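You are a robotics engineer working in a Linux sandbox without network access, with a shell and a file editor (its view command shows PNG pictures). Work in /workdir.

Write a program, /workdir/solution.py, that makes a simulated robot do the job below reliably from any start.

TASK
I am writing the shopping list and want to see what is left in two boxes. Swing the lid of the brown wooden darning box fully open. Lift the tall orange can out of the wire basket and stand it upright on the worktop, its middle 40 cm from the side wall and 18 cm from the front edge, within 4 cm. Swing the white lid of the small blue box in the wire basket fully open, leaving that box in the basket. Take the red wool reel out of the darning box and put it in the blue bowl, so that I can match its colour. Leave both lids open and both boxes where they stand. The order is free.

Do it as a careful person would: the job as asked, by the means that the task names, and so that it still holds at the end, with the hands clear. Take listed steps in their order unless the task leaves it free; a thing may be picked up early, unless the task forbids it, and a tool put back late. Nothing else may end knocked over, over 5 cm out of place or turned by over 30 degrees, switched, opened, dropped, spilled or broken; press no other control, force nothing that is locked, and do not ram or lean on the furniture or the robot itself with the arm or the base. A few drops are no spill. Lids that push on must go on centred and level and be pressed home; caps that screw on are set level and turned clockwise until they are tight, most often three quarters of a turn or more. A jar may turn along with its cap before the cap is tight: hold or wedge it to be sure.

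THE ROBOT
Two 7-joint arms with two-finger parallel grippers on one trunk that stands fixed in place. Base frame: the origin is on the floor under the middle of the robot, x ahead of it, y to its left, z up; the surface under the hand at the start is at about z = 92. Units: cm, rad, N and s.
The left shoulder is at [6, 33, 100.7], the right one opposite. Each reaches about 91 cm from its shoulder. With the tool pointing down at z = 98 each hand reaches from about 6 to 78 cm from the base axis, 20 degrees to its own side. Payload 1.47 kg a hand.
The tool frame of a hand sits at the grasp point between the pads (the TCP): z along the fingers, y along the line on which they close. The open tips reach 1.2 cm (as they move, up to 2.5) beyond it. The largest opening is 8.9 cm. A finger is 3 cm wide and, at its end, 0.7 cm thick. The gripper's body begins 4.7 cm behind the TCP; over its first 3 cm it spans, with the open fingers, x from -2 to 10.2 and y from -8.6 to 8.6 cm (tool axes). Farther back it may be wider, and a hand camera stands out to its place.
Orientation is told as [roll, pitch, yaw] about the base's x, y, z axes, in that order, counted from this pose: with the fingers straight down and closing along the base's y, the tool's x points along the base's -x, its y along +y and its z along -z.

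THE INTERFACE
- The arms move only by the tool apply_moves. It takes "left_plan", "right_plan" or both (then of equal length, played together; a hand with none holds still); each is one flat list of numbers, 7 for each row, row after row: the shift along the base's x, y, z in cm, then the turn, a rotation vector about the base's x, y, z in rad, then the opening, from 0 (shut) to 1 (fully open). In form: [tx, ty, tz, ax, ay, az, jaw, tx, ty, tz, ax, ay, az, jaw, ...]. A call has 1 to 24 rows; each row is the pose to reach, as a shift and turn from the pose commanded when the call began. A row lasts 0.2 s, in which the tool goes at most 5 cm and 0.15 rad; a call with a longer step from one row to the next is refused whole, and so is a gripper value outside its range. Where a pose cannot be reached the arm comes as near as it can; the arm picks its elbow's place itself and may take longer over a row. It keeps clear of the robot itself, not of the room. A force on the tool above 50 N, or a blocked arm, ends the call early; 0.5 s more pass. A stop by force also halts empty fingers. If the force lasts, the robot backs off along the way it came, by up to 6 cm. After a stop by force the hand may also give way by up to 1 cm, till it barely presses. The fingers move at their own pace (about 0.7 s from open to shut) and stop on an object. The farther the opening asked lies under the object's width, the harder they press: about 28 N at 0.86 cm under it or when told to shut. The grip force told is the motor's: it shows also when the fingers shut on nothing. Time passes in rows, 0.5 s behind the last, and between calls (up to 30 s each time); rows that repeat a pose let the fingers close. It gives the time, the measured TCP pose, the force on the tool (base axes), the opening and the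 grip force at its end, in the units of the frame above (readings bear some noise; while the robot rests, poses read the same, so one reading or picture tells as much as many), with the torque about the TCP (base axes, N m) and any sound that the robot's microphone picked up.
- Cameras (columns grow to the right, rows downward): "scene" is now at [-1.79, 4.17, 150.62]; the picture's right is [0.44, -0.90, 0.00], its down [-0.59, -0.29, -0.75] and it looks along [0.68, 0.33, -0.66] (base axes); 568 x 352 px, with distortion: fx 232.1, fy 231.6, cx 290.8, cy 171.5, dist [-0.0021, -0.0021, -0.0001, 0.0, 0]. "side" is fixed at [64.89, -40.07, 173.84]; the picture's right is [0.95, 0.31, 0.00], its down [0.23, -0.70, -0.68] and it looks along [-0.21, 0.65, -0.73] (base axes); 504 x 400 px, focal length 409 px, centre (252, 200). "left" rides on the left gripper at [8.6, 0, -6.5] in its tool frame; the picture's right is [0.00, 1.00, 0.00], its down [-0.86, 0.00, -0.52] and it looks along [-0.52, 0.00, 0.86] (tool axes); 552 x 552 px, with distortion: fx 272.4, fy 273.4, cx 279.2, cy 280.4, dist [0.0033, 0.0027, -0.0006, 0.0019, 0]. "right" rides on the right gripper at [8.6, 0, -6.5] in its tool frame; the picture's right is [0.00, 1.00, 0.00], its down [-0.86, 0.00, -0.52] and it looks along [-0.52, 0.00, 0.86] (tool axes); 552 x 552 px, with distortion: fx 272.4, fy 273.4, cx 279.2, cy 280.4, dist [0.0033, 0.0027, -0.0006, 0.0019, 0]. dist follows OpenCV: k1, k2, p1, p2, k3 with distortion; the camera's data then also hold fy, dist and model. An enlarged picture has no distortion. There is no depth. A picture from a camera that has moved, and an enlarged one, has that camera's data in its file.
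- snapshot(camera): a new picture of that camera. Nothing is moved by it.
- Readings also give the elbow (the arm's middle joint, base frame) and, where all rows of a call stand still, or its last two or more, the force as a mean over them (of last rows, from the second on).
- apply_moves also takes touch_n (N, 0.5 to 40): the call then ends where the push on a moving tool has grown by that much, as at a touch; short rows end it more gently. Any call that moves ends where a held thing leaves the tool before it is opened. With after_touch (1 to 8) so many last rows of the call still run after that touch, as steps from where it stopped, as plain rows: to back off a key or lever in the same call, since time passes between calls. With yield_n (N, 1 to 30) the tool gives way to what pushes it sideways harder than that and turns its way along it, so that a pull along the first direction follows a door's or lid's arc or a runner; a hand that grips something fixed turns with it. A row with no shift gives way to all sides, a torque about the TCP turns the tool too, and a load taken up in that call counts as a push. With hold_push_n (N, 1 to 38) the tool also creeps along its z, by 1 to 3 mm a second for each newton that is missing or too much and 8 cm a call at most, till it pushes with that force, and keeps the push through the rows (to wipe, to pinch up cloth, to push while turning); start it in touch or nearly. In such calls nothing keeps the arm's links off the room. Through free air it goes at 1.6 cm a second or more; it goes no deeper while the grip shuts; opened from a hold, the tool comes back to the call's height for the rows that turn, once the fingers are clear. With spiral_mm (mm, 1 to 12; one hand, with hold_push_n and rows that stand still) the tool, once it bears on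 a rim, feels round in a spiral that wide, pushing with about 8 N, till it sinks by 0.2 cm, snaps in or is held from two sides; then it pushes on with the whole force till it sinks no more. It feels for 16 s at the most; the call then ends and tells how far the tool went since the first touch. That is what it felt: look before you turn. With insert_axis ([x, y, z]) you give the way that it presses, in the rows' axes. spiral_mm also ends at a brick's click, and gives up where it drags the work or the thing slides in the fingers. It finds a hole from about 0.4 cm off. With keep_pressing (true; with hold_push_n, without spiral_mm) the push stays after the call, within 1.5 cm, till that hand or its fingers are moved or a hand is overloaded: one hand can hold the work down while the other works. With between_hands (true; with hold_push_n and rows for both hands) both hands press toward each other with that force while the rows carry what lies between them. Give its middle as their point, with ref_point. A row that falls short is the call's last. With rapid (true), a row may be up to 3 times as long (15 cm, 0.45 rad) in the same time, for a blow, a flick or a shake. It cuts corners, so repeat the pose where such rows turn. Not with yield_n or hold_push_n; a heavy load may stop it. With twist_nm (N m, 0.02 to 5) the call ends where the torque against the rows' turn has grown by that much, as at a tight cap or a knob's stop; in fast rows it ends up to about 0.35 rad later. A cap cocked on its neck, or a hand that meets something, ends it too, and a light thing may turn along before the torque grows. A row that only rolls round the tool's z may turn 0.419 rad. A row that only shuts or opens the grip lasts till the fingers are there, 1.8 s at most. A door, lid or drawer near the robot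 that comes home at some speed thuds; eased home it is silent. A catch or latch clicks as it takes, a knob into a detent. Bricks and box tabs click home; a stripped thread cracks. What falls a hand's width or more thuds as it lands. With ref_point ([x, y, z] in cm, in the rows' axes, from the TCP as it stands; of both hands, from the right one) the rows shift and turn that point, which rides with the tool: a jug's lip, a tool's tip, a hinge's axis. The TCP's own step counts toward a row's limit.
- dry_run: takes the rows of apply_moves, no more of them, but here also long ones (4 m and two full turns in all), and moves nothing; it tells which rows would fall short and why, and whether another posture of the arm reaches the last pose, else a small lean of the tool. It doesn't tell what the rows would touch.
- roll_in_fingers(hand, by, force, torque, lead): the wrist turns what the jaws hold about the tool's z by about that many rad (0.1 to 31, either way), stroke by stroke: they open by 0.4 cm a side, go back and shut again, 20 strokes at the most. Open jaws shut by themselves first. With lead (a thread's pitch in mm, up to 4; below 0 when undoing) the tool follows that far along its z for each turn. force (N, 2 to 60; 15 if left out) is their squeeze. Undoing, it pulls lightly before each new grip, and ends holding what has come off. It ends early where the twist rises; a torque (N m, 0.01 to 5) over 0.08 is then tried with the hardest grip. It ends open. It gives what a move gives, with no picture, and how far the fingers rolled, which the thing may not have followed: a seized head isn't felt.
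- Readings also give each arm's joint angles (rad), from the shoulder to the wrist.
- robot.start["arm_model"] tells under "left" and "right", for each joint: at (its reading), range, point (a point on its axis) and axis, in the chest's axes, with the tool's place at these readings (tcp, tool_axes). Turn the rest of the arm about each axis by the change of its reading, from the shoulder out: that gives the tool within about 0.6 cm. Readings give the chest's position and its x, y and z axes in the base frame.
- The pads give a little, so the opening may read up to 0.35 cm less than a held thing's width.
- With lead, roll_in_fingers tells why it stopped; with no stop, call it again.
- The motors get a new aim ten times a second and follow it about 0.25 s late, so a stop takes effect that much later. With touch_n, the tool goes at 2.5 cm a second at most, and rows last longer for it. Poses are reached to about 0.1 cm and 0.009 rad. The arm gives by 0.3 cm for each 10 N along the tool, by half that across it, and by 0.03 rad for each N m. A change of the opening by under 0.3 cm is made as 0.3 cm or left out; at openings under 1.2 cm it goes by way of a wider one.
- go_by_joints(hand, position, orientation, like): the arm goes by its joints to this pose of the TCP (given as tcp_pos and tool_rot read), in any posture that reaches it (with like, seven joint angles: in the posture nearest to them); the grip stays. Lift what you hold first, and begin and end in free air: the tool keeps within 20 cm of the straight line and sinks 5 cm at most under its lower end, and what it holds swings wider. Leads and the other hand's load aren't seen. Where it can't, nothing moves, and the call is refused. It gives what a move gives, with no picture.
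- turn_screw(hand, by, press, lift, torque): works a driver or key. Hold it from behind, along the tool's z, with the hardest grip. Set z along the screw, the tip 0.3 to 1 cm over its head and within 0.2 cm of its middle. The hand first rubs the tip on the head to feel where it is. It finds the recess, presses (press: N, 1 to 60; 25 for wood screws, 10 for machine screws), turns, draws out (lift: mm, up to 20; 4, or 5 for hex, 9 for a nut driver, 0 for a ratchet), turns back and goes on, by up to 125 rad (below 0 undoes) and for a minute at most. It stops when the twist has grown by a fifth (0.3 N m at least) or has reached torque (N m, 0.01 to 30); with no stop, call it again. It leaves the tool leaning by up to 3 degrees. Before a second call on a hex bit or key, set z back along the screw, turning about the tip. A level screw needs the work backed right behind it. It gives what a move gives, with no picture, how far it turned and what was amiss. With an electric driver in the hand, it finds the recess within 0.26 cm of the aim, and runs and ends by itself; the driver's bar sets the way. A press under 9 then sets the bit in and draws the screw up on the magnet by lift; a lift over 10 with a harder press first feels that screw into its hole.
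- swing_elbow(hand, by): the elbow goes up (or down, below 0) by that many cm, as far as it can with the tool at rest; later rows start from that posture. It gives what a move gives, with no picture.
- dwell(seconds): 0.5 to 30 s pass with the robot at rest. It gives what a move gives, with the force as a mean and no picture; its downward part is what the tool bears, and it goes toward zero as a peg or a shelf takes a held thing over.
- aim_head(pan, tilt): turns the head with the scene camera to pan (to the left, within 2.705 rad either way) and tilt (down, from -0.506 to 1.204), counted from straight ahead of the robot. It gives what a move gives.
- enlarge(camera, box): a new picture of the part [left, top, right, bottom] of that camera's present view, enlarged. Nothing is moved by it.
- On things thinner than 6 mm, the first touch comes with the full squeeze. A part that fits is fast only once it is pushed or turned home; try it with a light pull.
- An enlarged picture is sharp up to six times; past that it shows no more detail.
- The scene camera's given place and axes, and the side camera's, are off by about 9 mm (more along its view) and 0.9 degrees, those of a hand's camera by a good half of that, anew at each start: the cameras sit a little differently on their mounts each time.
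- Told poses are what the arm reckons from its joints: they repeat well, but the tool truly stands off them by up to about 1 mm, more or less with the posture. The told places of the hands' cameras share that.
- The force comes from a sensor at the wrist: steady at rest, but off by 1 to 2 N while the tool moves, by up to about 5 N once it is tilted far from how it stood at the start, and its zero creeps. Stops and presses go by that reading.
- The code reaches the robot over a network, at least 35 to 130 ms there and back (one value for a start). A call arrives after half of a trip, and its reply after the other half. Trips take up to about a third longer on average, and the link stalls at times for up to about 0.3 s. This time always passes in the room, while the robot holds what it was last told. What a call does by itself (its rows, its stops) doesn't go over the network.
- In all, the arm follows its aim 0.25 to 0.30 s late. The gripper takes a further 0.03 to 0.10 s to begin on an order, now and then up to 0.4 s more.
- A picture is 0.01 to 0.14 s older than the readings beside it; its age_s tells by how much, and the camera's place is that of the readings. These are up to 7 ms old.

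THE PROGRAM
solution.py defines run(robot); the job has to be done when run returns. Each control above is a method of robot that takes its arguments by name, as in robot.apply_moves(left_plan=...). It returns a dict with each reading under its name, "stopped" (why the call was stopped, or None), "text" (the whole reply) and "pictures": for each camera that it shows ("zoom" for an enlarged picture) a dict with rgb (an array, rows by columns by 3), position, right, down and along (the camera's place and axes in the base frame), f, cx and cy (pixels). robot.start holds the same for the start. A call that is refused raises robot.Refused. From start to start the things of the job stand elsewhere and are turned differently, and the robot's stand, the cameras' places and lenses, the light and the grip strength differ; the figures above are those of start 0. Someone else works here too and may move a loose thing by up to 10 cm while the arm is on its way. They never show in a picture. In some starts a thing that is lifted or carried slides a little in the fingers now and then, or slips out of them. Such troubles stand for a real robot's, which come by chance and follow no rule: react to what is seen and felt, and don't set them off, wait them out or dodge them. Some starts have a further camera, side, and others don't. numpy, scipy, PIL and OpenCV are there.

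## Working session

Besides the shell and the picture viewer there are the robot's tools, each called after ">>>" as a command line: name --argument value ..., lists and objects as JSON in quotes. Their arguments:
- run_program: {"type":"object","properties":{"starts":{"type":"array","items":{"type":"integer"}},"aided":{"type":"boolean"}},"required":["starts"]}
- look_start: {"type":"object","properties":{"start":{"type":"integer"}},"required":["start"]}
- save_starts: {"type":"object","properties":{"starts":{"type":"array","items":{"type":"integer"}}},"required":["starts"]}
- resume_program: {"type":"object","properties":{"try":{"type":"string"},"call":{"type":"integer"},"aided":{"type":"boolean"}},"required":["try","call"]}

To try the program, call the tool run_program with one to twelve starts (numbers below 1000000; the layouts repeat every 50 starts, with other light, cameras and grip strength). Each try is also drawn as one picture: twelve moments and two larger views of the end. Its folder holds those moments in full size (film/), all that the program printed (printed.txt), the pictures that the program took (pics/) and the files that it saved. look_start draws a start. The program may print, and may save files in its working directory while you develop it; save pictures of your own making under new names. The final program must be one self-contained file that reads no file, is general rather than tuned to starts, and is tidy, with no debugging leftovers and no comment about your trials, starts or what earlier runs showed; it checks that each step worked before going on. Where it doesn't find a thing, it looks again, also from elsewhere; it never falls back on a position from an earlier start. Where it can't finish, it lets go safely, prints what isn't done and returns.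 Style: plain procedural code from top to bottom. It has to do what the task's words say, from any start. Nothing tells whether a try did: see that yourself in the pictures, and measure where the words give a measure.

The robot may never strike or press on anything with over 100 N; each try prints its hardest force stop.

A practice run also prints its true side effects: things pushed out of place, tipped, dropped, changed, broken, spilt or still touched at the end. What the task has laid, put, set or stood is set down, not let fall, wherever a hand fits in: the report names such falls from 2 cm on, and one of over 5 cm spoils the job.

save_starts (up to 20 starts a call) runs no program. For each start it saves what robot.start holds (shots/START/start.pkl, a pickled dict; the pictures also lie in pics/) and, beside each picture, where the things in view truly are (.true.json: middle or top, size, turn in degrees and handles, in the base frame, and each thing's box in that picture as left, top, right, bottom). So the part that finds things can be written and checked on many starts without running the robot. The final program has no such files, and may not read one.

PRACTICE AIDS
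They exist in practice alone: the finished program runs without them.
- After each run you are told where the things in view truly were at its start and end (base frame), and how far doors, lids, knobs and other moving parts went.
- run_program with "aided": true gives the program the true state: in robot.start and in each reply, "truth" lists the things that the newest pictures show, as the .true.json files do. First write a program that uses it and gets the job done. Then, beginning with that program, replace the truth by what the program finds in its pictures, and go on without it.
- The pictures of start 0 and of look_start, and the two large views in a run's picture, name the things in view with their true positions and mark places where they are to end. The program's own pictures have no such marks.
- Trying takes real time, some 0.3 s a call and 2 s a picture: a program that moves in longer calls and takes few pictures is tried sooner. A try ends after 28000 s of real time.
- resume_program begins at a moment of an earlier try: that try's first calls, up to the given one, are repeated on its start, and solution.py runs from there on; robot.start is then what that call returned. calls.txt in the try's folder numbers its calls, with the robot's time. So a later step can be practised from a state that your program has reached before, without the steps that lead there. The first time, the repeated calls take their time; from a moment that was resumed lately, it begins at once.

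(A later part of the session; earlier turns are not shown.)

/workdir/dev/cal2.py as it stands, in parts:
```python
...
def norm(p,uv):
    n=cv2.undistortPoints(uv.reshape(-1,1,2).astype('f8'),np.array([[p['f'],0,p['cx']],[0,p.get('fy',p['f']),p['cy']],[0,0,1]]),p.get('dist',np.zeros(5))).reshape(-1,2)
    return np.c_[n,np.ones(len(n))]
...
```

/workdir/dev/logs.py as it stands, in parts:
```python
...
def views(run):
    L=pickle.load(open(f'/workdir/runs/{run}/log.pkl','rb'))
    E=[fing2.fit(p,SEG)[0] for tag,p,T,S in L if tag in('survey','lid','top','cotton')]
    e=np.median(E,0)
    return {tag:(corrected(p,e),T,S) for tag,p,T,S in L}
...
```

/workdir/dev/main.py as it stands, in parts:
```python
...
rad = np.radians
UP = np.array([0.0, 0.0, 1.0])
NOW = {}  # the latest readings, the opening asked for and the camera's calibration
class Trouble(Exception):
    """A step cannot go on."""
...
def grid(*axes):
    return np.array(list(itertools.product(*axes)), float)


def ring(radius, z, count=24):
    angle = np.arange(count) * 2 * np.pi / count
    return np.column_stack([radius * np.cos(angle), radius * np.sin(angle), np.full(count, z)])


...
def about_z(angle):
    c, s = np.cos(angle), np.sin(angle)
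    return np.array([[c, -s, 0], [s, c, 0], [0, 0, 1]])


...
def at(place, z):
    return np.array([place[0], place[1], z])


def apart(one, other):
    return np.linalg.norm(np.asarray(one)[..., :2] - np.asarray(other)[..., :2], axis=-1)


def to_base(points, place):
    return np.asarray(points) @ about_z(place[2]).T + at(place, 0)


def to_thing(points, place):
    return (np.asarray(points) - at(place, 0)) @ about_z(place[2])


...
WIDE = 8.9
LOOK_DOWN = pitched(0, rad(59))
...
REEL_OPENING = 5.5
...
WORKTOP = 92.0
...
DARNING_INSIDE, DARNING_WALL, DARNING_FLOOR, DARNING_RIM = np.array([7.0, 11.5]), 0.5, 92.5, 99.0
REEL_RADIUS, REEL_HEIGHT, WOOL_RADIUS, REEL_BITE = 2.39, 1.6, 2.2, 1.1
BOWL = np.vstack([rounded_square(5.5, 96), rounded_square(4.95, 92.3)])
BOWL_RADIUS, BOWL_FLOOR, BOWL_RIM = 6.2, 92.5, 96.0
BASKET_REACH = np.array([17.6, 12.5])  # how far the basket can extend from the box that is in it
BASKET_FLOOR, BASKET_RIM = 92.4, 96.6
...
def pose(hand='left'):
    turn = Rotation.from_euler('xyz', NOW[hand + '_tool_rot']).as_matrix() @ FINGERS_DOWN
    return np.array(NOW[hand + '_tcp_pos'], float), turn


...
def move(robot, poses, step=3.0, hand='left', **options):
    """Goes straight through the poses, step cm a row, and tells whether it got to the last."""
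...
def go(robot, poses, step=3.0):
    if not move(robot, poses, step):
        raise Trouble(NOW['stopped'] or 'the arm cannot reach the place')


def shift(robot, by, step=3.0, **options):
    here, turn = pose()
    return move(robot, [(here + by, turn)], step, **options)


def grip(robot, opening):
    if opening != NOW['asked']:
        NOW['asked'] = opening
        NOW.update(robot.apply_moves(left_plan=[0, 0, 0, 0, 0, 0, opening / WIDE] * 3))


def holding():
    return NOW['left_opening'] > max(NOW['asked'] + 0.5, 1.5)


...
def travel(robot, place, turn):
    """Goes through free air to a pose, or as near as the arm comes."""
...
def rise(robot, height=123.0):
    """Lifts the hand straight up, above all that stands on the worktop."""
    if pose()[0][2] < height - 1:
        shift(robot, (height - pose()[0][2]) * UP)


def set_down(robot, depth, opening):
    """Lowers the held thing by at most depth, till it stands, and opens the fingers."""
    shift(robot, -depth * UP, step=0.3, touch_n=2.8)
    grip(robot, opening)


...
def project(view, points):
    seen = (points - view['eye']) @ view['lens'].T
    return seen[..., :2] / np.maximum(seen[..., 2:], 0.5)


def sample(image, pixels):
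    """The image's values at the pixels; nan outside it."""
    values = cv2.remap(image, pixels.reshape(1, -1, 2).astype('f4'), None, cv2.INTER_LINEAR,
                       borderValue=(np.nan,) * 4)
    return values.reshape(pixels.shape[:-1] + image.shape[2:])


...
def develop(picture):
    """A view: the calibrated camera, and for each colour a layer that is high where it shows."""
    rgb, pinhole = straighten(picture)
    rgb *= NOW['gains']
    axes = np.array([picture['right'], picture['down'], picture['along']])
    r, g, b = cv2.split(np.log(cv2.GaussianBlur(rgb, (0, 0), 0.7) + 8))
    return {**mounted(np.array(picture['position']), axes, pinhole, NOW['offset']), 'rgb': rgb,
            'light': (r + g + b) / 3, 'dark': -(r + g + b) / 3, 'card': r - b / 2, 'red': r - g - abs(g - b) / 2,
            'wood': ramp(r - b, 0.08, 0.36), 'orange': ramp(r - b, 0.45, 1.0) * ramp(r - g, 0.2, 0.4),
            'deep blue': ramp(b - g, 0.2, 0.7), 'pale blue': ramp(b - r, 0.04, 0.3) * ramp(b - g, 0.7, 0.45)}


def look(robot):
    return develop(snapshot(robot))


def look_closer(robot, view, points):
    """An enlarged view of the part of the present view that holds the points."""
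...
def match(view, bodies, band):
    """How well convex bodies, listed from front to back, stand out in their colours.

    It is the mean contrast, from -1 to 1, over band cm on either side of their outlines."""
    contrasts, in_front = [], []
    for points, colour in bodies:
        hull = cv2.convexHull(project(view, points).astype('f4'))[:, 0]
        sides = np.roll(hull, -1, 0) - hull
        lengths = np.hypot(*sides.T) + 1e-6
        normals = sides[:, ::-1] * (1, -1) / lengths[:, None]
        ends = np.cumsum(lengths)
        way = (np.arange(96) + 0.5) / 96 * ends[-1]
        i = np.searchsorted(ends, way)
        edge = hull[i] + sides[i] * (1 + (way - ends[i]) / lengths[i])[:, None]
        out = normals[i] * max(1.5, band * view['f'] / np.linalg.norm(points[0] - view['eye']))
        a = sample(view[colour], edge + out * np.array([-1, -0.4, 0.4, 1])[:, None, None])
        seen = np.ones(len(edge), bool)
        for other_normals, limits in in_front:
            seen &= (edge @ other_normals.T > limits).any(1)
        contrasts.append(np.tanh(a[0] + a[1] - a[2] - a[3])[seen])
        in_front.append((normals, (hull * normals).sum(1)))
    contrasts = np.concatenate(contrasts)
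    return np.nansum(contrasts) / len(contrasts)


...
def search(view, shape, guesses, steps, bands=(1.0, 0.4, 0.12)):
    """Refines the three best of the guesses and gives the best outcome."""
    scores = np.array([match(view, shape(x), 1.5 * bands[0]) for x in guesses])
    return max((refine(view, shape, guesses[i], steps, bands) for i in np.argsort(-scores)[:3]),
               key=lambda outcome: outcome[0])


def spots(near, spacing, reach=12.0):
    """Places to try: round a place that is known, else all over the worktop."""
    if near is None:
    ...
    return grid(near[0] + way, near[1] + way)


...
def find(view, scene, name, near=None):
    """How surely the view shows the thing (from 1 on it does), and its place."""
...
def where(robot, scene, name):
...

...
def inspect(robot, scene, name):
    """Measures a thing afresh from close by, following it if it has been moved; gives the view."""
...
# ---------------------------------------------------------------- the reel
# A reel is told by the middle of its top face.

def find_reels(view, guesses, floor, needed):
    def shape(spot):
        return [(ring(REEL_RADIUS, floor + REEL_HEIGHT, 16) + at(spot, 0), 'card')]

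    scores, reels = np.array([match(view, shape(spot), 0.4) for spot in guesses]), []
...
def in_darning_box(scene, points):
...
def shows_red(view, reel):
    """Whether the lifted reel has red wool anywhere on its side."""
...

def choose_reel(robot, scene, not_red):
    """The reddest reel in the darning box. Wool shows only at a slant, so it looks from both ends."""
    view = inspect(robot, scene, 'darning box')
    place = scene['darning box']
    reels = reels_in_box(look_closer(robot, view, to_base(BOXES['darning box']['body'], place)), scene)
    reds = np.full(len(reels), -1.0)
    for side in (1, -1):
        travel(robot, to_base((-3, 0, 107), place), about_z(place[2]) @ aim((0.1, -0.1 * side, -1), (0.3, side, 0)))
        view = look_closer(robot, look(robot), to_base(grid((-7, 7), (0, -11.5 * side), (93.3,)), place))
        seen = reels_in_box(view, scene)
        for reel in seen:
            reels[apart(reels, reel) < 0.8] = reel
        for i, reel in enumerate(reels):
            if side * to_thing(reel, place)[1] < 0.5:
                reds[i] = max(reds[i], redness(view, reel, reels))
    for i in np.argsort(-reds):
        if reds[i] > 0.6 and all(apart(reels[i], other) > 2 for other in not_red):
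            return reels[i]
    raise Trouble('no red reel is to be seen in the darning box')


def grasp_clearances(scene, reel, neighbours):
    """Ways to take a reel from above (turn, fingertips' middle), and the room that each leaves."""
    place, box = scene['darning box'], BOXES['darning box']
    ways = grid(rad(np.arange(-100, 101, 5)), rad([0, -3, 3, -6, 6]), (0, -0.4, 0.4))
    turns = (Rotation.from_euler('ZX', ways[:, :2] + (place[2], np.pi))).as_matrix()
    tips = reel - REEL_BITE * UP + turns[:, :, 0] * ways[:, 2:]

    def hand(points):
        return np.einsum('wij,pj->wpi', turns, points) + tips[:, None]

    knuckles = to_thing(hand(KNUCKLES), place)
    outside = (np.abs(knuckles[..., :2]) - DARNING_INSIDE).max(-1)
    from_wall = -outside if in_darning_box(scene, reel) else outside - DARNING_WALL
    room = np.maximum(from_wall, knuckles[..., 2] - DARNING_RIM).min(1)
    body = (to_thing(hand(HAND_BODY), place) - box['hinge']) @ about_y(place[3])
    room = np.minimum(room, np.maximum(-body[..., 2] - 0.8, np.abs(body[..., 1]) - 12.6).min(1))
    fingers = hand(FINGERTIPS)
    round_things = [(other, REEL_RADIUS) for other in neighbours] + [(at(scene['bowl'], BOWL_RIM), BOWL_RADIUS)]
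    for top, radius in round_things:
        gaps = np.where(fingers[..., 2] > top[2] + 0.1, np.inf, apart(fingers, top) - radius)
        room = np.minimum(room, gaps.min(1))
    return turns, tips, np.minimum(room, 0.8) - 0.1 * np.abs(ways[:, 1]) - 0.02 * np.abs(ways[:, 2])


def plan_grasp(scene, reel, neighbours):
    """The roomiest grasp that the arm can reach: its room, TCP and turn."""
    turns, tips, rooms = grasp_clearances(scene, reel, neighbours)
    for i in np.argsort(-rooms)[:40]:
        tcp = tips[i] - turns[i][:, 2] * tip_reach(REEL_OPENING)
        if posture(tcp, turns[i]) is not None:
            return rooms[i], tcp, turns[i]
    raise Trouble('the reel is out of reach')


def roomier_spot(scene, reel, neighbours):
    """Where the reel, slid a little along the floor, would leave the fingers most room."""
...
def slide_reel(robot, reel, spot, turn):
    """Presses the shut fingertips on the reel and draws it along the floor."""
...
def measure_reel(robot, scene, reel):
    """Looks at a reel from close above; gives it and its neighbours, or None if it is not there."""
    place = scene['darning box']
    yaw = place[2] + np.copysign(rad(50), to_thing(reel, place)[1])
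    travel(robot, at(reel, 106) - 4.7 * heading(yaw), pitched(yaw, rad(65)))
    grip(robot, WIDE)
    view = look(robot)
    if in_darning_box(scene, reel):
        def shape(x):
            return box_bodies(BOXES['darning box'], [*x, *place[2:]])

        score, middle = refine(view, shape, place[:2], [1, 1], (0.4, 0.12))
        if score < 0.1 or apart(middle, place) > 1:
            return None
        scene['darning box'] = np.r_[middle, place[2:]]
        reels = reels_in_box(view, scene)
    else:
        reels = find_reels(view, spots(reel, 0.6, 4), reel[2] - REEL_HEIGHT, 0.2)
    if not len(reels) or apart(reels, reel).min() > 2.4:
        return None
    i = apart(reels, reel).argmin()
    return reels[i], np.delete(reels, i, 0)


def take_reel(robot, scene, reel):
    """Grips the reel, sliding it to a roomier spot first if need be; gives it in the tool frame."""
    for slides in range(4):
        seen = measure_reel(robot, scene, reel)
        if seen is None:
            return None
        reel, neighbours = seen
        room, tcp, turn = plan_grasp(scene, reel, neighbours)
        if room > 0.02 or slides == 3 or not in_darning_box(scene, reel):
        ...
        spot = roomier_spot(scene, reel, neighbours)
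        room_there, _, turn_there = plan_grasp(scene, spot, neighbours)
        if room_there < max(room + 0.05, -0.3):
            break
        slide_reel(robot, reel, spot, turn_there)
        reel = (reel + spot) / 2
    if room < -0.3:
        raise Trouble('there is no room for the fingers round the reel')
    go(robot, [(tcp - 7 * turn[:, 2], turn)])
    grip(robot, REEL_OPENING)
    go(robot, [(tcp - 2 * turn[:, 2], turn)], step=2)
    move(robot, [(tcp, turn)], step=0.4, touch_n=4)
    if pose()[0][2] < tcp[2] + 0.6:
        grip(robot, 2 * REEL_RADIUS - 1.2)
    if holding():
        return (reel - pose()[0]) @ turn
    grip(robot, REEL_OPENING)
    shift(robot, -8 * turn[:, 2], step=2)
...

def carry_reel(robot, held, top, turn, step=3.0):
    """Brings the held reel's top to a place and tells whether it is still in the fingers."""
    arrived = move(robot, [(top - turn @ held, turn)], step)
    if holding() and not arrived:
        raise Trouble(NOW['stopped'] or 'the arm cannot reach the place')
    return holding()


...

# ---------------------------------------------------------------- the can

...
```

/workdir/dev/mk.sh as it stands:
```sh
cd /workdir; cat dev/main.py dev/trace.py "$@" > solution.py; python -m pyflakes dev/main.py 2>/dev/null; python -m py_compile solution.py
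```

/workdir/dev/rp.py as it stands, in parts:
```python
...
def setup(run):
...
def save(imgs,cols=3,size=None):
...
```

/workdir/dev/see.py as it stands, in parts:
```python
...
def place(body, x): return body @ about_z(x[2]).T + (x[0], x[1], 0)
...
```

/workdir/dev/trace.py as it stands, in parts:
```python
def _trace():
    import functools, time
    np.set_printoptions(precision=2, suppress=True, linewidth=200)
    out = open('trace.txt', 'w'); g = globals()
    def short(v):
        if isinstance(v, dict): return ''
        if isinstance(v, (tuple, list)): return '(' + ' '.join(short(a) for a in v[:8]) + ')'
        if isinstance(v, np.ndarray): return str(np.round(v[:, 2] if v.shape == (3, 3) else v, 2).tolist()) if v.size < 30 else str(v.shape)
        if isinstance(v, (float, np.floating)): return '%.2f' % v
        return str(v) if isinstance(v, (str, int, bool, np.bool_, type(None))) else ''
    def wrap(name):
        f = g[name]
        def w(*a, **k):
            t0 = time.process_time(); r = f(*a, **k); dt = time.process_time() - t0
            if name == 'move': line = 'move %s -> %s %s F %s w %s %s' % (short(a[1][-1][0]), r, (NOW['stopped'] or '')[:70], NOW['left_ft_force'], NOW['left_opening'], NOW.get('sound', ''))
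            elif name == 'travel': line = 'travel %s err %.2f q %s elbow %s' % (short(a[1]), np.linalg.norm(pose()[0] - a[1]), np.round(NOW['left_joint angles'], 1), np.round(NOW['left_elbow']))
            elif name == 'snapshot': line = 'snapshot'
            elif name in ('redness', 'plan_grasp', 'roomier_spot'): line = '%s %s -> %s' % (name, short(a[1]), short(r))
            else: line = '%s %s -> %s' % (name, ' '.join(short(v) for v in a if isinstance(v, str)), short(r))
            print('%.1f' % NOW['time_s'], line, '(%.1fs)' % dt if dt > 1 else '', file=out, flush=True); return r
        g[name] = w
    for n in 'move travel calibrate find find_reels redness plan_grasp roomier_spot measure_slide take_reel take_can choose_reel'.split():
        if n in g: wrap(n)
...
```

View /workdir/dev/m.png

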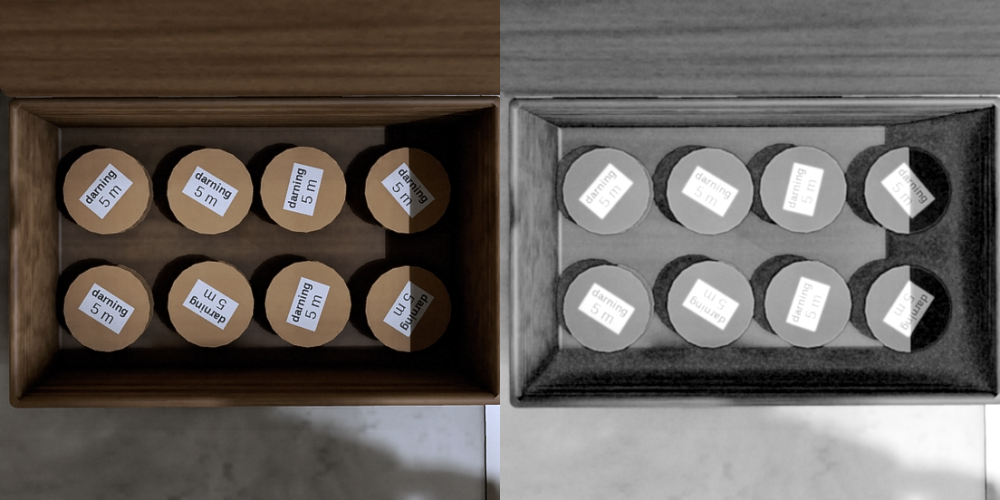

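```bash
cd /workdir/dev; python - <<'EOF'
s=open('main.py').read()
def rep(a,b,n=1):
    global s
    assert s.count(a)==n,(a,s.count(a))
    s=s.replace(a,b)
rep("""REEL_RADIUS, REEL_HEIGHT, WOOL_RADIUS, REEL_BITE = 2.39, 1.6, 2.2, 1.1
""","""REEL_RADIUS, REEL_HEIGHT, WOOL_RADIUS, REEL_BITE = 2.39, 1.6, 2.2, 1.1
REEL_FACE, REEL_LABEL = ring(REEL_RADIUS, 0, 16), grid((-1.34, 1.34), (-0.86, 0.86), (0,))
""")
rep("""            'light': (r + g + b) / 3, 'dark': -(r + g + b) / 3, 'card': r - b / 2, 'red': r - g - abs(g - b) / 2,
""","""            'light': (r + g + b) / 3, 'dark': -(r + g + b) / 3,
            'card': r - b / 2, 'paper': 1.5 * b - r, 'red': r - g - abs(g - b) / 2,
""")
rep("""    \"\"\"How well convex bodies, listed from front to back, stand out in their colours.

    It is the mean contrast, from -1 to 1, over band cm on either side of their outlines.\"\"\"
""","""    \"\"\"How well convex bodies, listed from front to back, stand out in their colours in a view or a list of views.

    It is the mean contrast, from -1 to 1, over band cm on either side of their outlines.\"\"\"
    if isinstance(view, list):
        return np.mean([match(one, bodies, band) for one in view])
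""")
rep("""# A reel is told by the middle of its top face.
""","""# A reel is told by the middle of its top face; a tilted one as if it were turned flat about its centre.
""")
rep("""        return [(ring(REEL_RADIUS, floor + REEL_HEIGHT, 16) + at(spot, 0), 'card')]
""","""        return [(REEL_FACE + at(spot, floor + REEL_HEIGHT), 'card')]
""")
rep("""        if reds[i] > 0.6 and all(apart(reels[i], other) > 2 for other in not_red):
            return reels[i]
""","""        if reds[i] > 0.6 and all(apart(reels[i], other) > 2 for other in not_red):
            scene['other reels'] = np.delete(reels, i, 0)
            return reels[i]
""")
rep("def grasp_clearances(scene, reel, neighbours):","def grasp_clearances(scene, reel, neighbours, axis=UP):")
rep("""    return turns, tips, np.minimum(room, 0.8) - 0.1 * np.abs(ways[:, 1]) - 0.02 * np.abs(ways[:, 2])
""","""    skew = np.abs(turns[:, :, 1] @ axis)
    return turns, tips, np.where(skew < 0.15, np.minimum(room, 0.8), -9) - 0.1 * skew - 0.02 * np.abs(ways[:, 2])
""")
rep("def plan_grasp(scene, reel, neighbours):","def plan_grasp(scene, reel, neighbours, axis=UP):")
rep("turns, tips, rooms = grasp_clearances(scene, reel, neighbours)","turns, tips, rooms = grasp_clearances(scene, reel, neighbours, axis)")
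rep("find_reels(view, spots(reel, 0.6, 4), reel[2] - REEL_HEIGHT, 0.2)","find_reels(view, spots(reel, 0.6, 4), WORKTOP, 0.2)")
a=s.index("def take_reel("); b=s.index("def carry_reel(")
s=s[:a]+'''def make_room(robot, scene, reel):
    """Measures a reel that lies flat, and slides it till the fingers fit round it; gives what measure_reel gives."""
    for slides in range(4):
        seen = measure_reel(robot, scene, reel)
        if seen is None or slides == 3 or not in_darning_box(scene, reel):
            return seen
        reel, neighbours = seen
        room = plan_grasp(scene, reel, neighbours)[0]
        if room > 0.02:
            return seen
        spot = roomier_spot(scene, reel, neighbours)
        room_there, _, turn = plan_grasp(scene, spot, neighbours)
        if room_there < max(room + 0.05, -0.3):
            return seen
        slide_reel(robot, reel, spot, turn)
        reel = (reel + spot) / 2


def take_reel(robot, scene, reel, axis):
    """Grips the reel; gives the middle of its underside in the tool frame, or None after a miss."""
    flat = axis[2] > 0.96 and reel[2] < DARNING_FLOOR + 1.5 * REEL_HEIGHT
    seen = make_room(robot, scene, reel) if flat else (reel, scene['other reels'])
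    if seen is None:
        return None
    reel, neighbours = seen
    room, tcp, turn = plan_grasp(scene, reel, neighbours, UP if flat else axis)
    if room < -0.3:
        raise Trouble('there is no room for the fingers round the reel')
    travel(robot, tcp - 7 * turn[:, 2], turn)
    grip(robot, REEL_OPENING)
    go(robot, [(tcp - 2 * turn[:, 2], turn)], step=2)
    move(robot, [(tcp, turn)], step=0.4, touch_n=4)
    if pose()[0][2] < tcp[2] + 0.6:
        grip(robot, 2 * REEL_RADIUS - 1.2)
    if holding():
        depth = REEL_HEIGHT if flat else REEL_HEIGHT * (1 + axis[2]) / 2 + REEL_RADIUS * np.hypot(*axis[:2])
        return (reel - depth * UP - pose()[0]) @ turn
    grip(robot, REEL_OPENING)
    shift(robot, -8 * turn[:, 2], step=2)
    return None


'''+s[b:]
open('main.py','w').write(s)
EOF
grep -n "def carry_reel" main.py
```

```text
838:def carry_reel(robot, held, top, turn, step=3.0):
```

```bash
cd /workdir/dev; python - <<'EOF'
s=open('main.py').read()
def rep(a,b,n=1):
    global s
    assert s.count(a)==n,(a,s.count(a))
    s=s.replace(a,b)
rep("    travel(robot, tcp - 7 * turn[:, 2], turn)\n    grip(robot, REEL_OPENING)","    go(robot, [(tcp - 7 * turn[:, 2], turn)])\n    grip(robot, REEL_OPENING)")
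a=s.index("def carry_reel("); b=s.index("# ---------------------------------------------------------------- the can")
s=s[:a]+'''def carry_reel(robot, held, foot, turn, step=3.0):
    """Brings the held reel's underside to a place and tells whether it is still in the fingers."""
    arrived = move(robot, [(foot - turn @ held, turn)], step)
    if holding() and not arrived:
        raise Trouble(NOW['stopped'] or 'the arm cannot reach the place')
    return holding()


def put_reel_down(robot, held, foot, turn):
    if carry_reel(robot, held, foot + 1.3 * UP, turn, step=2):
        set_down(robot, 1.8, REEL_OPENING + 0.3)


def lift_reel(robot, scene, held, check_colour):
    """Lifts the gripped reel above the box's rim; one that turns out not to be red goes back."""
    here, turn = pose()
    foot = here + turn @ held
    lifted = foot - 3 * turn[:, 2]
    if not all(carry_reel(robot, held, place, turn, step=1.5) for place in (lifted, at(lifted, OVER_BOX))):
        return False
    if not check_colour or shows_red(look(robot), at(lifted, OVER_BOX + REEL_HEIGHT)):
        return True
    scene['not red'].append(foot)
    if carry_reel(robot, held, lifted, turn):
        put_reel_down(robot, held, foot, turn)
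    return False


def reel_to_bowl(robot, scene, held):
    """Carries the lifted reel round the open lid, looks where the bowl is now and sets the reel in it."""
    (here, turn), place = pose(), scene['darning box']
    side = np.sign(to_thing(at(scene['bowl'], 0), place)[1])
    way_out = [to_base((-1.5, 8 * side, OVER_BOX), place)] if in_darning_box(scene, here) else []
    if not all(carry_reel(robot, held, foot, turn) for foot in [*way_out, to_base((-2, 21 * side, OVER_BOX), place)]):
        return
    turn = about_z(place[2] + side * rad(60) - np.arctan2(turn[1, 0], turn[0, 0])) @ turn
    for offset, height in (((-8, 2 * side, 0), OVER_BOX), ((0, 0, 0), OVER_BOWL)):
        for _ in range(3):
            expected = scene['bowl']
            if not carry_reel(robot, held, at(expected, height) + about_z(place[2]) @ offset, turn):
                return
            sure, found = find(look(robot), scene, 'bowl', expected)
            if sure >= 1:
                scene['bowl'] = found
                if apart(found, expected) < 2:
                    break
            else:
                height += 5
        else:
            raise Trouble('the bowl is not where it was')
    if carry_reel(robot, held, at(scene['bowl'], OVER_BOWL), turn):
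        put_reel_down(robot, held, at(scene['bowl'], BOWL_FLOOR), turn)


def reel_is_in_bowl(robot, scene):
    view = inspect(robot, scene, 'bowl')
    return any(apart(reel, scene['bowl']) < 3.8
               for reel in find_reels(view, spots(scene['bowl'], 0.6, 3.1), BOWL_FLOOR, 0.3))


def fit_lost_reel(views, near, others):
    """The reel that is none of the others, however it lies, by its label in two views: it and its axis, or None."""
    def axes(x):
        return Rotation.from_rotvec([x[3], x[4], 0]).as_matrix() @ about_z(x[5])

    def shape(x):
        return [(REEL_LABEL @ axes(x).T + x[:3], 'paper'), (REEL_FACE @ axes(x).T + x[:3], 'card')]

    def like_label(view, tops):
        inner, outer = (sample(view['paper'], project(view, tops[:, None] + ring(r, 0, 8))) for r in (0.6, 1.8))
        return np.nan_to_num(np.tanh(2 * (inner - outer))).mean(1)

    heights = WORKTOP + REEL_HEIGHT + np.arange(6) * 0.7
    tops = np.insert(spots(near, 0.4), 2, 0, axis=1)
    tops = tops[(apart(tops[:, None], others) > 1).all(1)]
    scores = np.max([np.minimum(*(like_label(view, tops + z * UP) for view in views)) for z in heights], 0)
    best = (0.45, None)
    for _ in range(4):
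        top, tilts = tops[scores.argmax()], rad([-35, 0, 35])
        scores[apart(tops, top) < 2] = -1
        guesses = grid(top[:1], top[1:2], heights, tilts, tilts, rad([0, 45, 90, 135]))
        score, x = search(views, shape, guesses, [1, 1, 2, 0.7, 0.7, 0.7], (0.3, 0.12))
        if score > best[0] and (np.linalg.norm(others - x[:3], axis=1) > 1).all():
            best = (score, (x[:3] + REEL_HEIGHT / 2 * (UP - axes(x)[:, 2]), axes(x)[:, 2]))
    return best[1]


def find_lost_reel(robot, scene, near):
    rise(robot, 117)
    grip(robot, WIDE)
    views = []
    for side in (1, -1):
        travel(robot, at(near, 117) + (-5, 4 * side, 0), LOOK_DOWN)
        views.append(look_closer(robot, look(robot), at(near, WORKTOP) + ring(14, 2)))
    return fit_lost_reel(views, near, scene['other reels'])


def move_red_reel(robot, scene):
    where(robot, scene, 'bowl')
    if where(robot, scene, 'darning box')[3] < rad(90):
        raise Trouble('the darning box is not open')
    scene['not red'], lost = [], None
    for _ in range(6):
        reel, axis = lost or (choose_reel(robot, scene), UP)
        held = take_reel(robot, scene, reel, axis)
        lifted = held is not None and lift_reel(robot, scene, held, check_colour=axis[2] > 0.96)
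        if lifted:
            reel_to_bowl(robot, scene, held)
        let_go_at = pose()[0]
        grip(robot, REEL_OPENING + 0.3)
        rise(robot, 107)
        if lifted and reel_is_in_bowl(robot, scene):
            return
        put_back = any(apart(reel, other) < 3 for other in scene['not red'])
        lost = None if put_back else find_lost_reel(robot, scene, let_go_at)
        if lost and apart(lost[0], scene['bowl']) < 4.5:
            return
    raise Trouble('the reel does not get into the bowl')


'''+s[b:]
rep("def choose_reel(robot, scene, not_red):","def choose_reel(robot, scene):")
rep("all(apart(reels[i], other) > 2 for other in not_red)","all(apart(reels[i], other) > 2 for other in scene['not red'])")
rep("BASKET_REACH = np.array","OVER_BOX, OVER_BOWL = DARNING_RIM + 1.0, BOWL_RIM + 1.2\nBASKET_REACH = np.array")
open('main.py','w').write(s)
EOF
cat > drop.py <<'EOF'


def _drop():
    import os
    g = globals(); real = g['reel_to_bowl']; state = {'n': 0}
    SPOTS = [(-1.8, -4.5), (-1.6, 0.3), (0.2, 2.5), (-1.5, 7), (-1.6, 10.2), (-2, 18), (-1.9, -6.6), (-1.5, 13.5), (7.5, 21)]
    def patched(robot, scene, held):
        state['n'] += 1
        if state['n'] > 1: return real(robot, scene, held)
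        k = PICK(scene)
        here, turn = pose()
        if k == 8: carry_reel(robot, held, to_base((-2, 21, 100), scene['darning box']), turn)
        carry_reel(robot, held, to_base((*SPOTS[k], 100), scene['darning box']), turn)
        asked = NOW['asked']; grip(robot, 5.6); grip(robot, asked); print('DROP', k, SPOTS[k], os.getcwd())
    def PICK(scene):
        L = np.array([(57, 7), (52, 0.5), (47, 9.4), (43, 13), (57, -1.7), (41.1, 3), (47, 0.2), (52, 4.5), (47, 3.5)])
        return int(apart(L, scene['darning box']).argmin())
    g['reel_to_bowl'] = patched
    g['stand_can'] = g['open_blue_box'] = lambda *a: None
_drop()
EOF
sed -i "s/take_reel take_can choose_reel/take_reel take_can choose_reel fit_lost_reel/" trace.py; sh mk.sh dev/drop.py; cd ..; wc -l solution.py
```

```text
1121 solution.py
```

>>> run_program --starts '[10,3,13,30,33,37]'

```text
start 10: the program ran to its end; ended at 137 s after 92 calls; force stops 0; side effects: none; picture: runs/022_start10/film.png
truly, at the start (base frame, cm): darning box lid middle [56.6, 7.0, 99.4], turned to -0.0 degrees (shut 0.0, open 105.0); deodorant can middle [84.6, 51.1, 102.5], turned -40.0 degrees; corner worktop top [55.0, 25.0, 92.0], turned -90.0 degrees; cotton bud box lid middle [77.1, 57.9, 99.9], turned to 24.3 degrees (shut 0.0, open 110.0); wool bowl top [71.0, 27.0, 92.5], turned -90.0 degrees; darning box middle [57.0, 7.0, 95.5], turned -90.0 degrees
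truly, at the end (base frame, cm): darning box lid middle [67.0, 6.9, 106.7], turned to 105.0 degrees (shut 0.0, open 105.0); deodorant can middle [84.6, 51.1, 102.5], turned -40.0 degrees; corner worktop top [55.0, 25.0, 92.0], turned -90.0 degrees; cotton bud box lid middle [77.1, 57.9, 99.9], turned to 24.3 degrees (shut 0.0, open 110.0); darning wool reel middle [70.5, 26.5, 93.3], turned -86.0 degrees; wool bowl top [71.0, 27.0, 92.5], turned -90.0 degrees; darning box middle [57.2, 7.0, 95.5], turned -90.0 degrees; darning wool reel middle [54.1, 9.6, 93.3], turned 58.0 degrees; darning wool reel middle [54.1, 4.1, 93.3], turned -21.0 degrees; darning wool reel middle [60.4, 9.5, 93.3], turned -122.0 degrees; darning wool reel middle [60.4, 4.3, 93.3], turned -14.0 degrees; darning wool reel middle [53.9, 15.4, 93.3], turned -123.0 degrees; darning wool reel middle [60.4, 15.3, 93.3], turned -41.0 degrees; darning wool reel middle [60.3, -1.5, 93.3], turned -140.0 degrees; hand soap bottle pump middle [90.2, 7.3, 108.4], slid to -0.0 (shut 0.0, open 1.3); china duck middle [82.0, 1.1, 98.5], turned -50.0 degrees
truly, parts that move: darning box lid turns from 0 (shut) to 105 (open) degrees: -0 at the start, -0 to 105 on the way, 105 at the end; cotton bud box lid turns from 0 (shut) to 110 (open) degrees: 24.3 at the start, 24.3 to 24.3 on the way, 24.3 at the end; deodorant can button slides from 0 (shut) to 3 (open) mm: -0 at the start, -0 to -0 on the way, -0 at the end; hand soap bottle pump slides from 0 (shut) to 13 (open) mm: -0 at the start, -0 to -0 on the way, -0 at the end; tap lever turns from 0 (shut) to 28 (open) degrees: -0 at the start, -0 to -0 on the way, -0 at the end; air freshener can button slides from 0 (shut) to 3 (open) mm: -0 at the start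, -0 to -0 on the way, -0 at the end
DROP 0 (-1.8, -4.5) /workdir/runs/022_start10
Done.

start 3: the program ran to its end; ended at 136 s after 92 calls; force stops 0; side effects: none; picture: runs/022_start3/film.png
truly, at the start (base frame, cm): darning box lid middle [51.6, 0.5, 99.4], turned to -0.0 degrees (shut 0.0, open 105.0); deodorant can middle [79.6, 44.6, 102.5], turned -40.0 degrees; corner worktop top [50.0, 20.0, 92.0], turned -90.0 degrees; cotton bud box lid middle [72.1, 51.4, 99.9], turned to 24.3 degrees (shut 0.0, open 110.0); wool bowl top [66.0, 20.5, 92.5], turned -90.0 degrees; darning box middle [52.0, 0.5, 95.5], turned -90.0 degrees
truly, at the end (base frame, cm): darning box lid middle [61.9, 0.5, 106.7], turned to 105.0 degrees (shut 0.0, open 105.0); deodorant can middle [79.6, 44.6, 102.5], turned -40.0 degrees; corner worktop top [50.0, 20.0, 92.0], turned -90.0 degrees; cotton bud box lid middle [72.1, 51.4, 99.9], turned to 24.3 degrees (shut 0.0, open 110.0); darning wool reel middle [66.1, 20.4, 93.3], turned -98.0 degrees; wool bowl top [66.0, 20.5, 92.5], turned -90.0 degrees; darning box middle [52.1, 0.5, 95.5], turned -90.0 degrees; darning wool reel middle [49.1, 3.1, 93.3], turned 58.0 degrees; darning wool reel middle [49.1, -2.3, 93.3], turned -18.0 degrees; darning wool reel middle [55.3, 3.1, 93.3], turned -122.0 degrees; darning wool reel middle [55.4, -2.1, 93.3], turned -14.0 degrees; darning wool reel middle [48.8, 8.9, 93.3], turned -123.0 degrees; darning wool reel middle [55.3, 8.8, 93.3], turned -41.0 degrees; darning wool reel middle [55.2, -8.0, 93.3], turned -140.0 degrees; hand soap bottle pump middle [85.2, 2.3, 108.4], slid to -0.0 (shut 0.0, open 1.3); china duck middle [77.0, -3.9, 98.5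], turned -50.0 degrees
truly, parts that move: darning box lid turns from 0 (shut) to 105 (open) degrees: -0 at the start, -0 to 105 on the way, 105 at the end; cotton bud box lid turns from 0 (shut) to 110 (open) degrees: 24.3 at the start, 24.3 to 24.3 on the way, 24.3 at the end; deodorant can button slides from 0 (shut) to 3 (open) mm: -0 at the start, -0 to -0 on the way, -0 at the end; hand soap bottle pump slides from 0 (shut) to 13 (open) mm: -0 at the start, -0 to -0 on the way, -0 at the end; tap lever turns from 0 (shut) to 28 (open) degrees: -0 at the start, -0 to -0 on the way, -0 at the end; air freshener can button slides from 0 (shut) to 3 (open) mm: -0 at the start, -0 to -0 on the way, -0 at the end
DROP 1 (-1.6, 0.3) /workdir/runs/022_start3
Done.

start 13: the program ran to its end; ended at 135 s after 92 calls; force stops 0; side effects: none; picture: runs/022_start13/film.png
truly, at the start (base frame, cm): darning box lid middle [46.6, 9.4, 99.4], turned to -0.0 degrees (shut 0.0, open 105.0); deodorant can middle [74.6, 53.5, 102.5], turned -40.0 degrees; corner worktop top [45.0, 25.0, 92.0], turned -90.0 degrees; cotton bud box lid middle [67.1, 60.3, 99.9], turned to 24.3 degrees (shut 0.0, open 110.0); wool bowl top [61.0, 29.4, 92.5], turned -90.0 degrees; darning box middle [47.0, 9.4, 95.5], turned -90.0 degrees
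truly, at the end (base frame, cm): darning box lid middle [57.0, 9.4, 106.7], turned to 105.0 degrees (shut 0.0, open 105.0); deodorant can middle [74.6, 53.5, 102.5], turned -40.0 degrees; corner worktop top [45.0, 25.0, 92.0], turned -90.0 degrees; cotton bud box lid middle [67.1, 60.3, 99.9], turned to 24.3 degrees (shut 0.0, open 110.0); darning wool reel middle [60.8, 29.5, 93.3], turned 142.0 degrees; wool bowl top [61.0, 29.4, 92.5], turned -90.0 degrees; darning box middle [47.2, 9.4, 95.5], turned -90.0 degrees; darning wool reel middle [44.0, 12.0, 93.3], turned 58.0 degrees; darning wool reel middle [44.0, 6.5, 93.3], turned -19.0 degrees; darning wool reel middle [50.2, 12.1, 93.3], turned -123.0 degrees; darning wool reel middle [50.4, 6.8, 93.3], turned -14.0 degrees; darning wool reel middle [43.9, 17.7, 93.3], turned -123.0 degrees; darning wool reel middle [50.4, 17.7, 93.3], turned -41.0 degrees; darning wool reel middle [50.3, 0.9, 93.3], turned -140.0 degrees; hand soap bottle pump middle [80.2, 7.3, 108.4], slid to -0.0 (shut 0.0, open 1.3); china duck middle [72.0, 1.1, 98.5], turned -50.0 degrees
truly, parts that move: darning box lid turns from 0 (shut) to 105 (open) degrees: -0 at the start, -0 to 105 on the way, 105 at the end; cotton bud box lid turns from 0 (shut) to 110 (open) degrees: 24.3 at the start, 24.3 to 24.3 on the way, 24.3 at the end; deodorant can button slides from 0 (shut) to 3 (open) mm: -0 at the start, -0 to -0 on the way, -0 at the end; hand soap bottle pump slides from 0 (shut) to 13 (open) mm: -0 at the start, -0 to -0 on the way, -0 at the end; air freshener can button slides from 0 (shut) to 3 (open) mm: -0 at the start, -0 to -0 on the way, -0 at the end
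DROP 2 (0.2, 2.5) /workdir/runs/022_start13
Done.

start 30: the program ran to its end; ended at 116 s after 80 calls; force stops 0; side effects: reel tipped; reel was dropped, not set down; darning wool reel was let fall 5 cm into its place; picture: runs/022_start30/film.png
truly, at the start (base frame, cm): darning box lid middle [56.6, -1.7, 99.4], turned to -0.0 degrees (shut 0.0, open 105.0); deodorant can middle [84.6, 42.4, 102.5], turned -40.0 degrees; corner worktop top [55.0, 20.0, 92.0], turned -90.0 degrees; cotton bud box lid middle [77.1, 49.2, 99.9], turned to 24.3 degrees (shut 0.0, open 110.0); wool bowl top [71.0, 18.3, 92.5], turned -90.0 degrees; darning box middle [57.0, -1.7, 95.5], turned -90.0 degrees
truly, at the end (base frame, cm): darning box lid middle [67.0, -1.8, 106.7], turned to 105.0 degrees (shut 0.0, open 105.0); deodorant can middle [84.6, 42.4, 102.5], turned -40.0 degrees; corner worktop top [55.0, 20.0, 92.0], turned -90.0 degrees; cotton bud box lid middle [77.1, 49.2, 99.9], turned to 24.3 degrees (shut 0.0, open 110.0); darning wool reel middle [56.5, 4.5, 94.9], turned -135.0 degrees; wool bowl top [71.0, 18.3, 92.5], turned -90.0 degrees; darning box middle [57.2, -1.7, 95.5], turned -90.0 degrees; darning wool reel middle [54.1, 0.9, 93.3], turned 57.0 degrees; darning wool reel middle [54.1, -4.5, 93.3], turned -19.0 degrees; darning wool reel middle [60.4, 0.9, 93.3], turned -122.0 degrees; darning wool reel middle [60.5, -4.3, 93.3], turned -14.0 degrees; darning wool reel middle [54.0, 6.7, 93.3], turned -124.0 degrees; darning wool reel middle [60.5, 6.6, 93.3], turned -41.0 degrees; darning wool reel middle [60.3, -10.2, 93.3], turned -140.0 degrees; hand soap bottle pump middle [90.2, 2.3, 108.4], slid to -0.0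 (shut 0.0, open 1.3); china duck middle [82.0, -3.9, 98.5], turned -50.0 degrees
truly, parts that move: darning box lid turns from 0 (shut) to 105 (open) degrees: -0 at the start, -0 to 105 on the way, 105 at the end; cotton bud box lid turns from 0 (shut) to 110 (open) degrees: 24.3 at the start, 24.3 to 24.3 on the way, 24.3 at the end; deodorant can button slides from 0 (shut) to 3 (open) mm: -0 at the start, -0 to -0 on the way, -0 at the end; hand soap bottle pump slides from 0 (shut) to 13 (open) mm: -0 at the start, -0 to -0 on the way, -0 at the end; tap lever turns from 0 (shut) to 28 (open) degrees: -0 at the start, -0 to -0 on the way, -0 at the end; tap spout turns from 0 (shut) to -70 (open) degrees: 0 at the start, 0 to 0 on the way, 0 at the end; air freshener can button slides from 0 (shut) to 3 (open) mm: -0 at the start, -0 to -0 on the way, -0 at the end
DROP 4 (-1.6, 10.2) /workdir/runs/022_start30
Not done: the red reel is not in the bowl: no red reel is to be seen in the darning box

start 33: the program ran to its end; ended at 129 s after 91 calls; force stops 0; side effects: none; picture: runs/022_start33/film.png
truly, at the start (base frame, cm): darning box lid middle [46.6, 0.2, 99.4], turned to -0.0 degrees (shut 0.0, open 105.0); deodorant can middle [74.6, 44.3, 102.5], turned -40.0 degrees; corner worktop top [45.0, 20.0, 92.0], turned -90.0 degrees; cotton bud box lid middle [67.1, 51.1, 99.9], turned to 24.3 degrees (shut 0.0, open 110.0); wool bowl top [61.0, 20.2, 92.5], turned -90.0 degrees; darning box middle [47.0, 0.2, 95.5], turned -90.0 degrees
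truly, at the end (base frame, cm): darning box lid middle [57.0, 0.1, 106.7], turned to 105.0 degrees (shut 0.0, open 105.0); deodorant can middle [74.6, 44.3, 102.5], turned -40.0 degrees; corner worktop top [45.0, 20.0, 92.0], turned -90.0 degrees; cotton bud box lid middle [67.1, 51.1, 99.9], turned to 24.3 degrees (shut 0.0, open 110.0); darning wool reel middle [60.9, 19.9, 93.3], turned -87.0 degrees; wool bowl top [61.0, 20.2, 92.5], turned -90.0 degrees; darning box middle [47.2, 0.2, 95.5], turned -90.0 degrees; darning wool reel middle [44.1, 2.8, 93.3], turned 58.0 degrees; darning wool reel middle [44.0, -2.6, 93.3], turned -20.0 degrees; darning wool reel middle [50.4, 2.7, 93.3], turned -122.0 degrees; darning wool reel middle [50.4, -2.5, 93.3], turned -14.0 degrees; darning wool reel middle [43.9, 8.6, 93.3], turned -123.0 degrees; darning wool reel middle [50.3, -8.3, 93.3], turned -140.0 degrees; darning wool reel middle [50.5, 8.5, 93.3], turned -41.0 degrees; hand soap bottle pump middle [80.2, 2.3, 108.4], slid to -0.0 (shut 0.0, open 1.3); china duck middle [72.0, -3.9, 98.5], turned -50.0 degrees
truly, parts that move: darning box lid turns from 0 (shut) to 105 (open) degrees: -0 at the start, -0 to 105 on the way, 105 at the end; cotton bud box lid turns from 0 (shut) to 110 (open) degrees: 24.3 at the start, 24.3 to 24.3 on the way, 24.3 at the end; deodorant can button slides from 0 (shut) to 3 (open) mm: -0 at the start, -0 to -0 on the way, -0 at the end; air freshener can button slides from 0 (shut) to 3 (open) mm: -0 at the start, -0 to -0 on the way, -0 at the end; hand soap bottle pump slides from 0 (shut) to 13 (open) mm: -0 at the start, -0 to -0 on the way, -0 at the end; tap lever turns from 0 (shut) to 28 (open) degrees: -0 at the start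, -0 to -0 on the way, -0 at the end
DROP 6 (-1.9, -6.6) /workdir/runs/022_start33
Done.

start 37: the program ran to its end; ended at 107 s after 77 calls; force stops 0; side effects: reel tipped; reel was dropped, not set down; darning wool reel was let fall 7 cm into its place; picture: runs/022_start37/film.png
truly, at the start (base frame, cm): darning box lid middle [51.6, 4.5, 99.4], turned to -0.0 degrees (shut 0.0, open 105.0); deodorant can middle [79.6, 48.6, 102.5], turned -40.0 degrees; corner worktop top [50.0, 20.0, 92.0], turned -90.0 degrees; cotton bud box lid middle [72.1, 55.4, 99.9], turned to 24.3 degrees (shut 0.0, open 110.0); wool bowl top [66.0, 24.5, 92.5], turned -90.0 degrees; darning box middle [52.0, 4.5, 95.5], turned -90.0 degrees
truly, at the end (base frame, cm): darning box lid middle [62.2, 4.3, 106.7], turned to 105.0 degrees (shut 0.0, open 105.0); deodorant can middle [79.6, 48.6, 102.5], turned -40.0 degrees; corner worktop top [50.0, 20.0, 92.0], turned -90.0 degrees; cotton bud box lid middle [72.1, 55.4, 99.9], turned to 24.3 degrees (shut 0.0, open 110.0); darning wool reel middle [50.1, 22.1, 92.8], turned -142.0 degrees; wool bowl top [66.0, 24.5, 92.5], turned -90.0 degrees; darning box middle [52.4, 4.5, 95.5], turned -91.0 degrees; darning wool reel middle [49.4, 7.1, 93.3], turned 57.0 degrees; darning wool reel middle [49.2, 1.7, 93.3], turned -20.0 degrees; darning wool reel middle [55.6, 7.0, 93.3], turned -123.0 degrees; darning wool reel middle [55.6, 1.8, 93.3], turned -15.0 degrees; darning wool reel middle [49.3, 12.9, 93.3], turned -124.0 degrees; darning wool reel middle [55.8, 12.8, 93.3], turned -42.0 degrees; darning wool reel middle [55.4, -4.0, 93.3], turned -141.0 degrees; hand soap bottle pump middle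 [85.2, 2.3, 108.4], slid to -0.0 (shut 0.0, open 1.3); china duck middle [77.0, -3.9, 98.5], turned -50.0 degrees
truly, parts that move: darning box lid turns from 0 (shut) to 105 (open) degrees: -0 at the start, -0 to 105 on the way, 105 at the end; cotton bud box lid turns from 0 (shut) to 110 (open) degrees: 24.3 at the start, 24.3 to 24.3 on the way, 24.3 at the end; deodorant can button slides from 0 (shut) to 3 (open) mm: -0 at the start, -0 to -0 on the way, -0 at the end; hand soap bottle pump slides from 0 (shut) to 13 (open) mm: -0 at the start, -0 to -0 on the way, -0 at the end; air freshener can button slides from 0 (shut) to 3 (open) mm: -0 at the start, -0 to -0 on the way, -0 at the end
DROP 7 (-1.5, 13.5) /workdir/runs/022_start37
Not done: the red reel is not in the bowl: no red reel is to be seen in the darning box
```

```bash
cd /workdir/dev; cat > c10.py <<'EOF'
from rp import *
im=[]
for s in (30,37):
    P=setup('022_start%d'%s); Z=[p for p in P if 'zoom' in p['name']]; print([p['name'] for p in Z])
    im+=[cv2.resize(p['rgb'],(400,400),interpolation=cv2.INTER_AREA) for p in Z[3:6]]
save(im,3)
EOF
python c10.py; grep -h "fit_lost" ../runs/022*/trace.txt | cut -c1-200
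```

```text
['029_zoom', '033_zoom', '036_zoom', '077_zoom', '081_zoom', '084_zoom', '088_zoom', '092_zoom']
['028_zoom', '032_zoom', '035_zoom', '073_zoom', '077_zoom', '080_zoom', '084_zoom', '088_zoom']
95.2 fit_lost_reel  -> ([54.9, 1.01, 95.32] [0.14, -0.52, 0.84]) (2.5s)
96.3 fit_lost_reel  -> ([47.11, 12.0, 95.74] [0.0, 0.0, 1.0]) (2.4s)
94.2 fit_lost_reel  -> ([50.34, 0.48, 95.74] [-0.02, 0.01, 1.0]) (2.5s)
96.9 fit_lost_reel  -> None (2.5s)
90.7 fit_lost_reel  -> ([44.82, -7.37, 95.19] [0.24, -0.25, 0.94]) (2.4s)
88.5 fit_lost_reel  -> None (2.4s)
```

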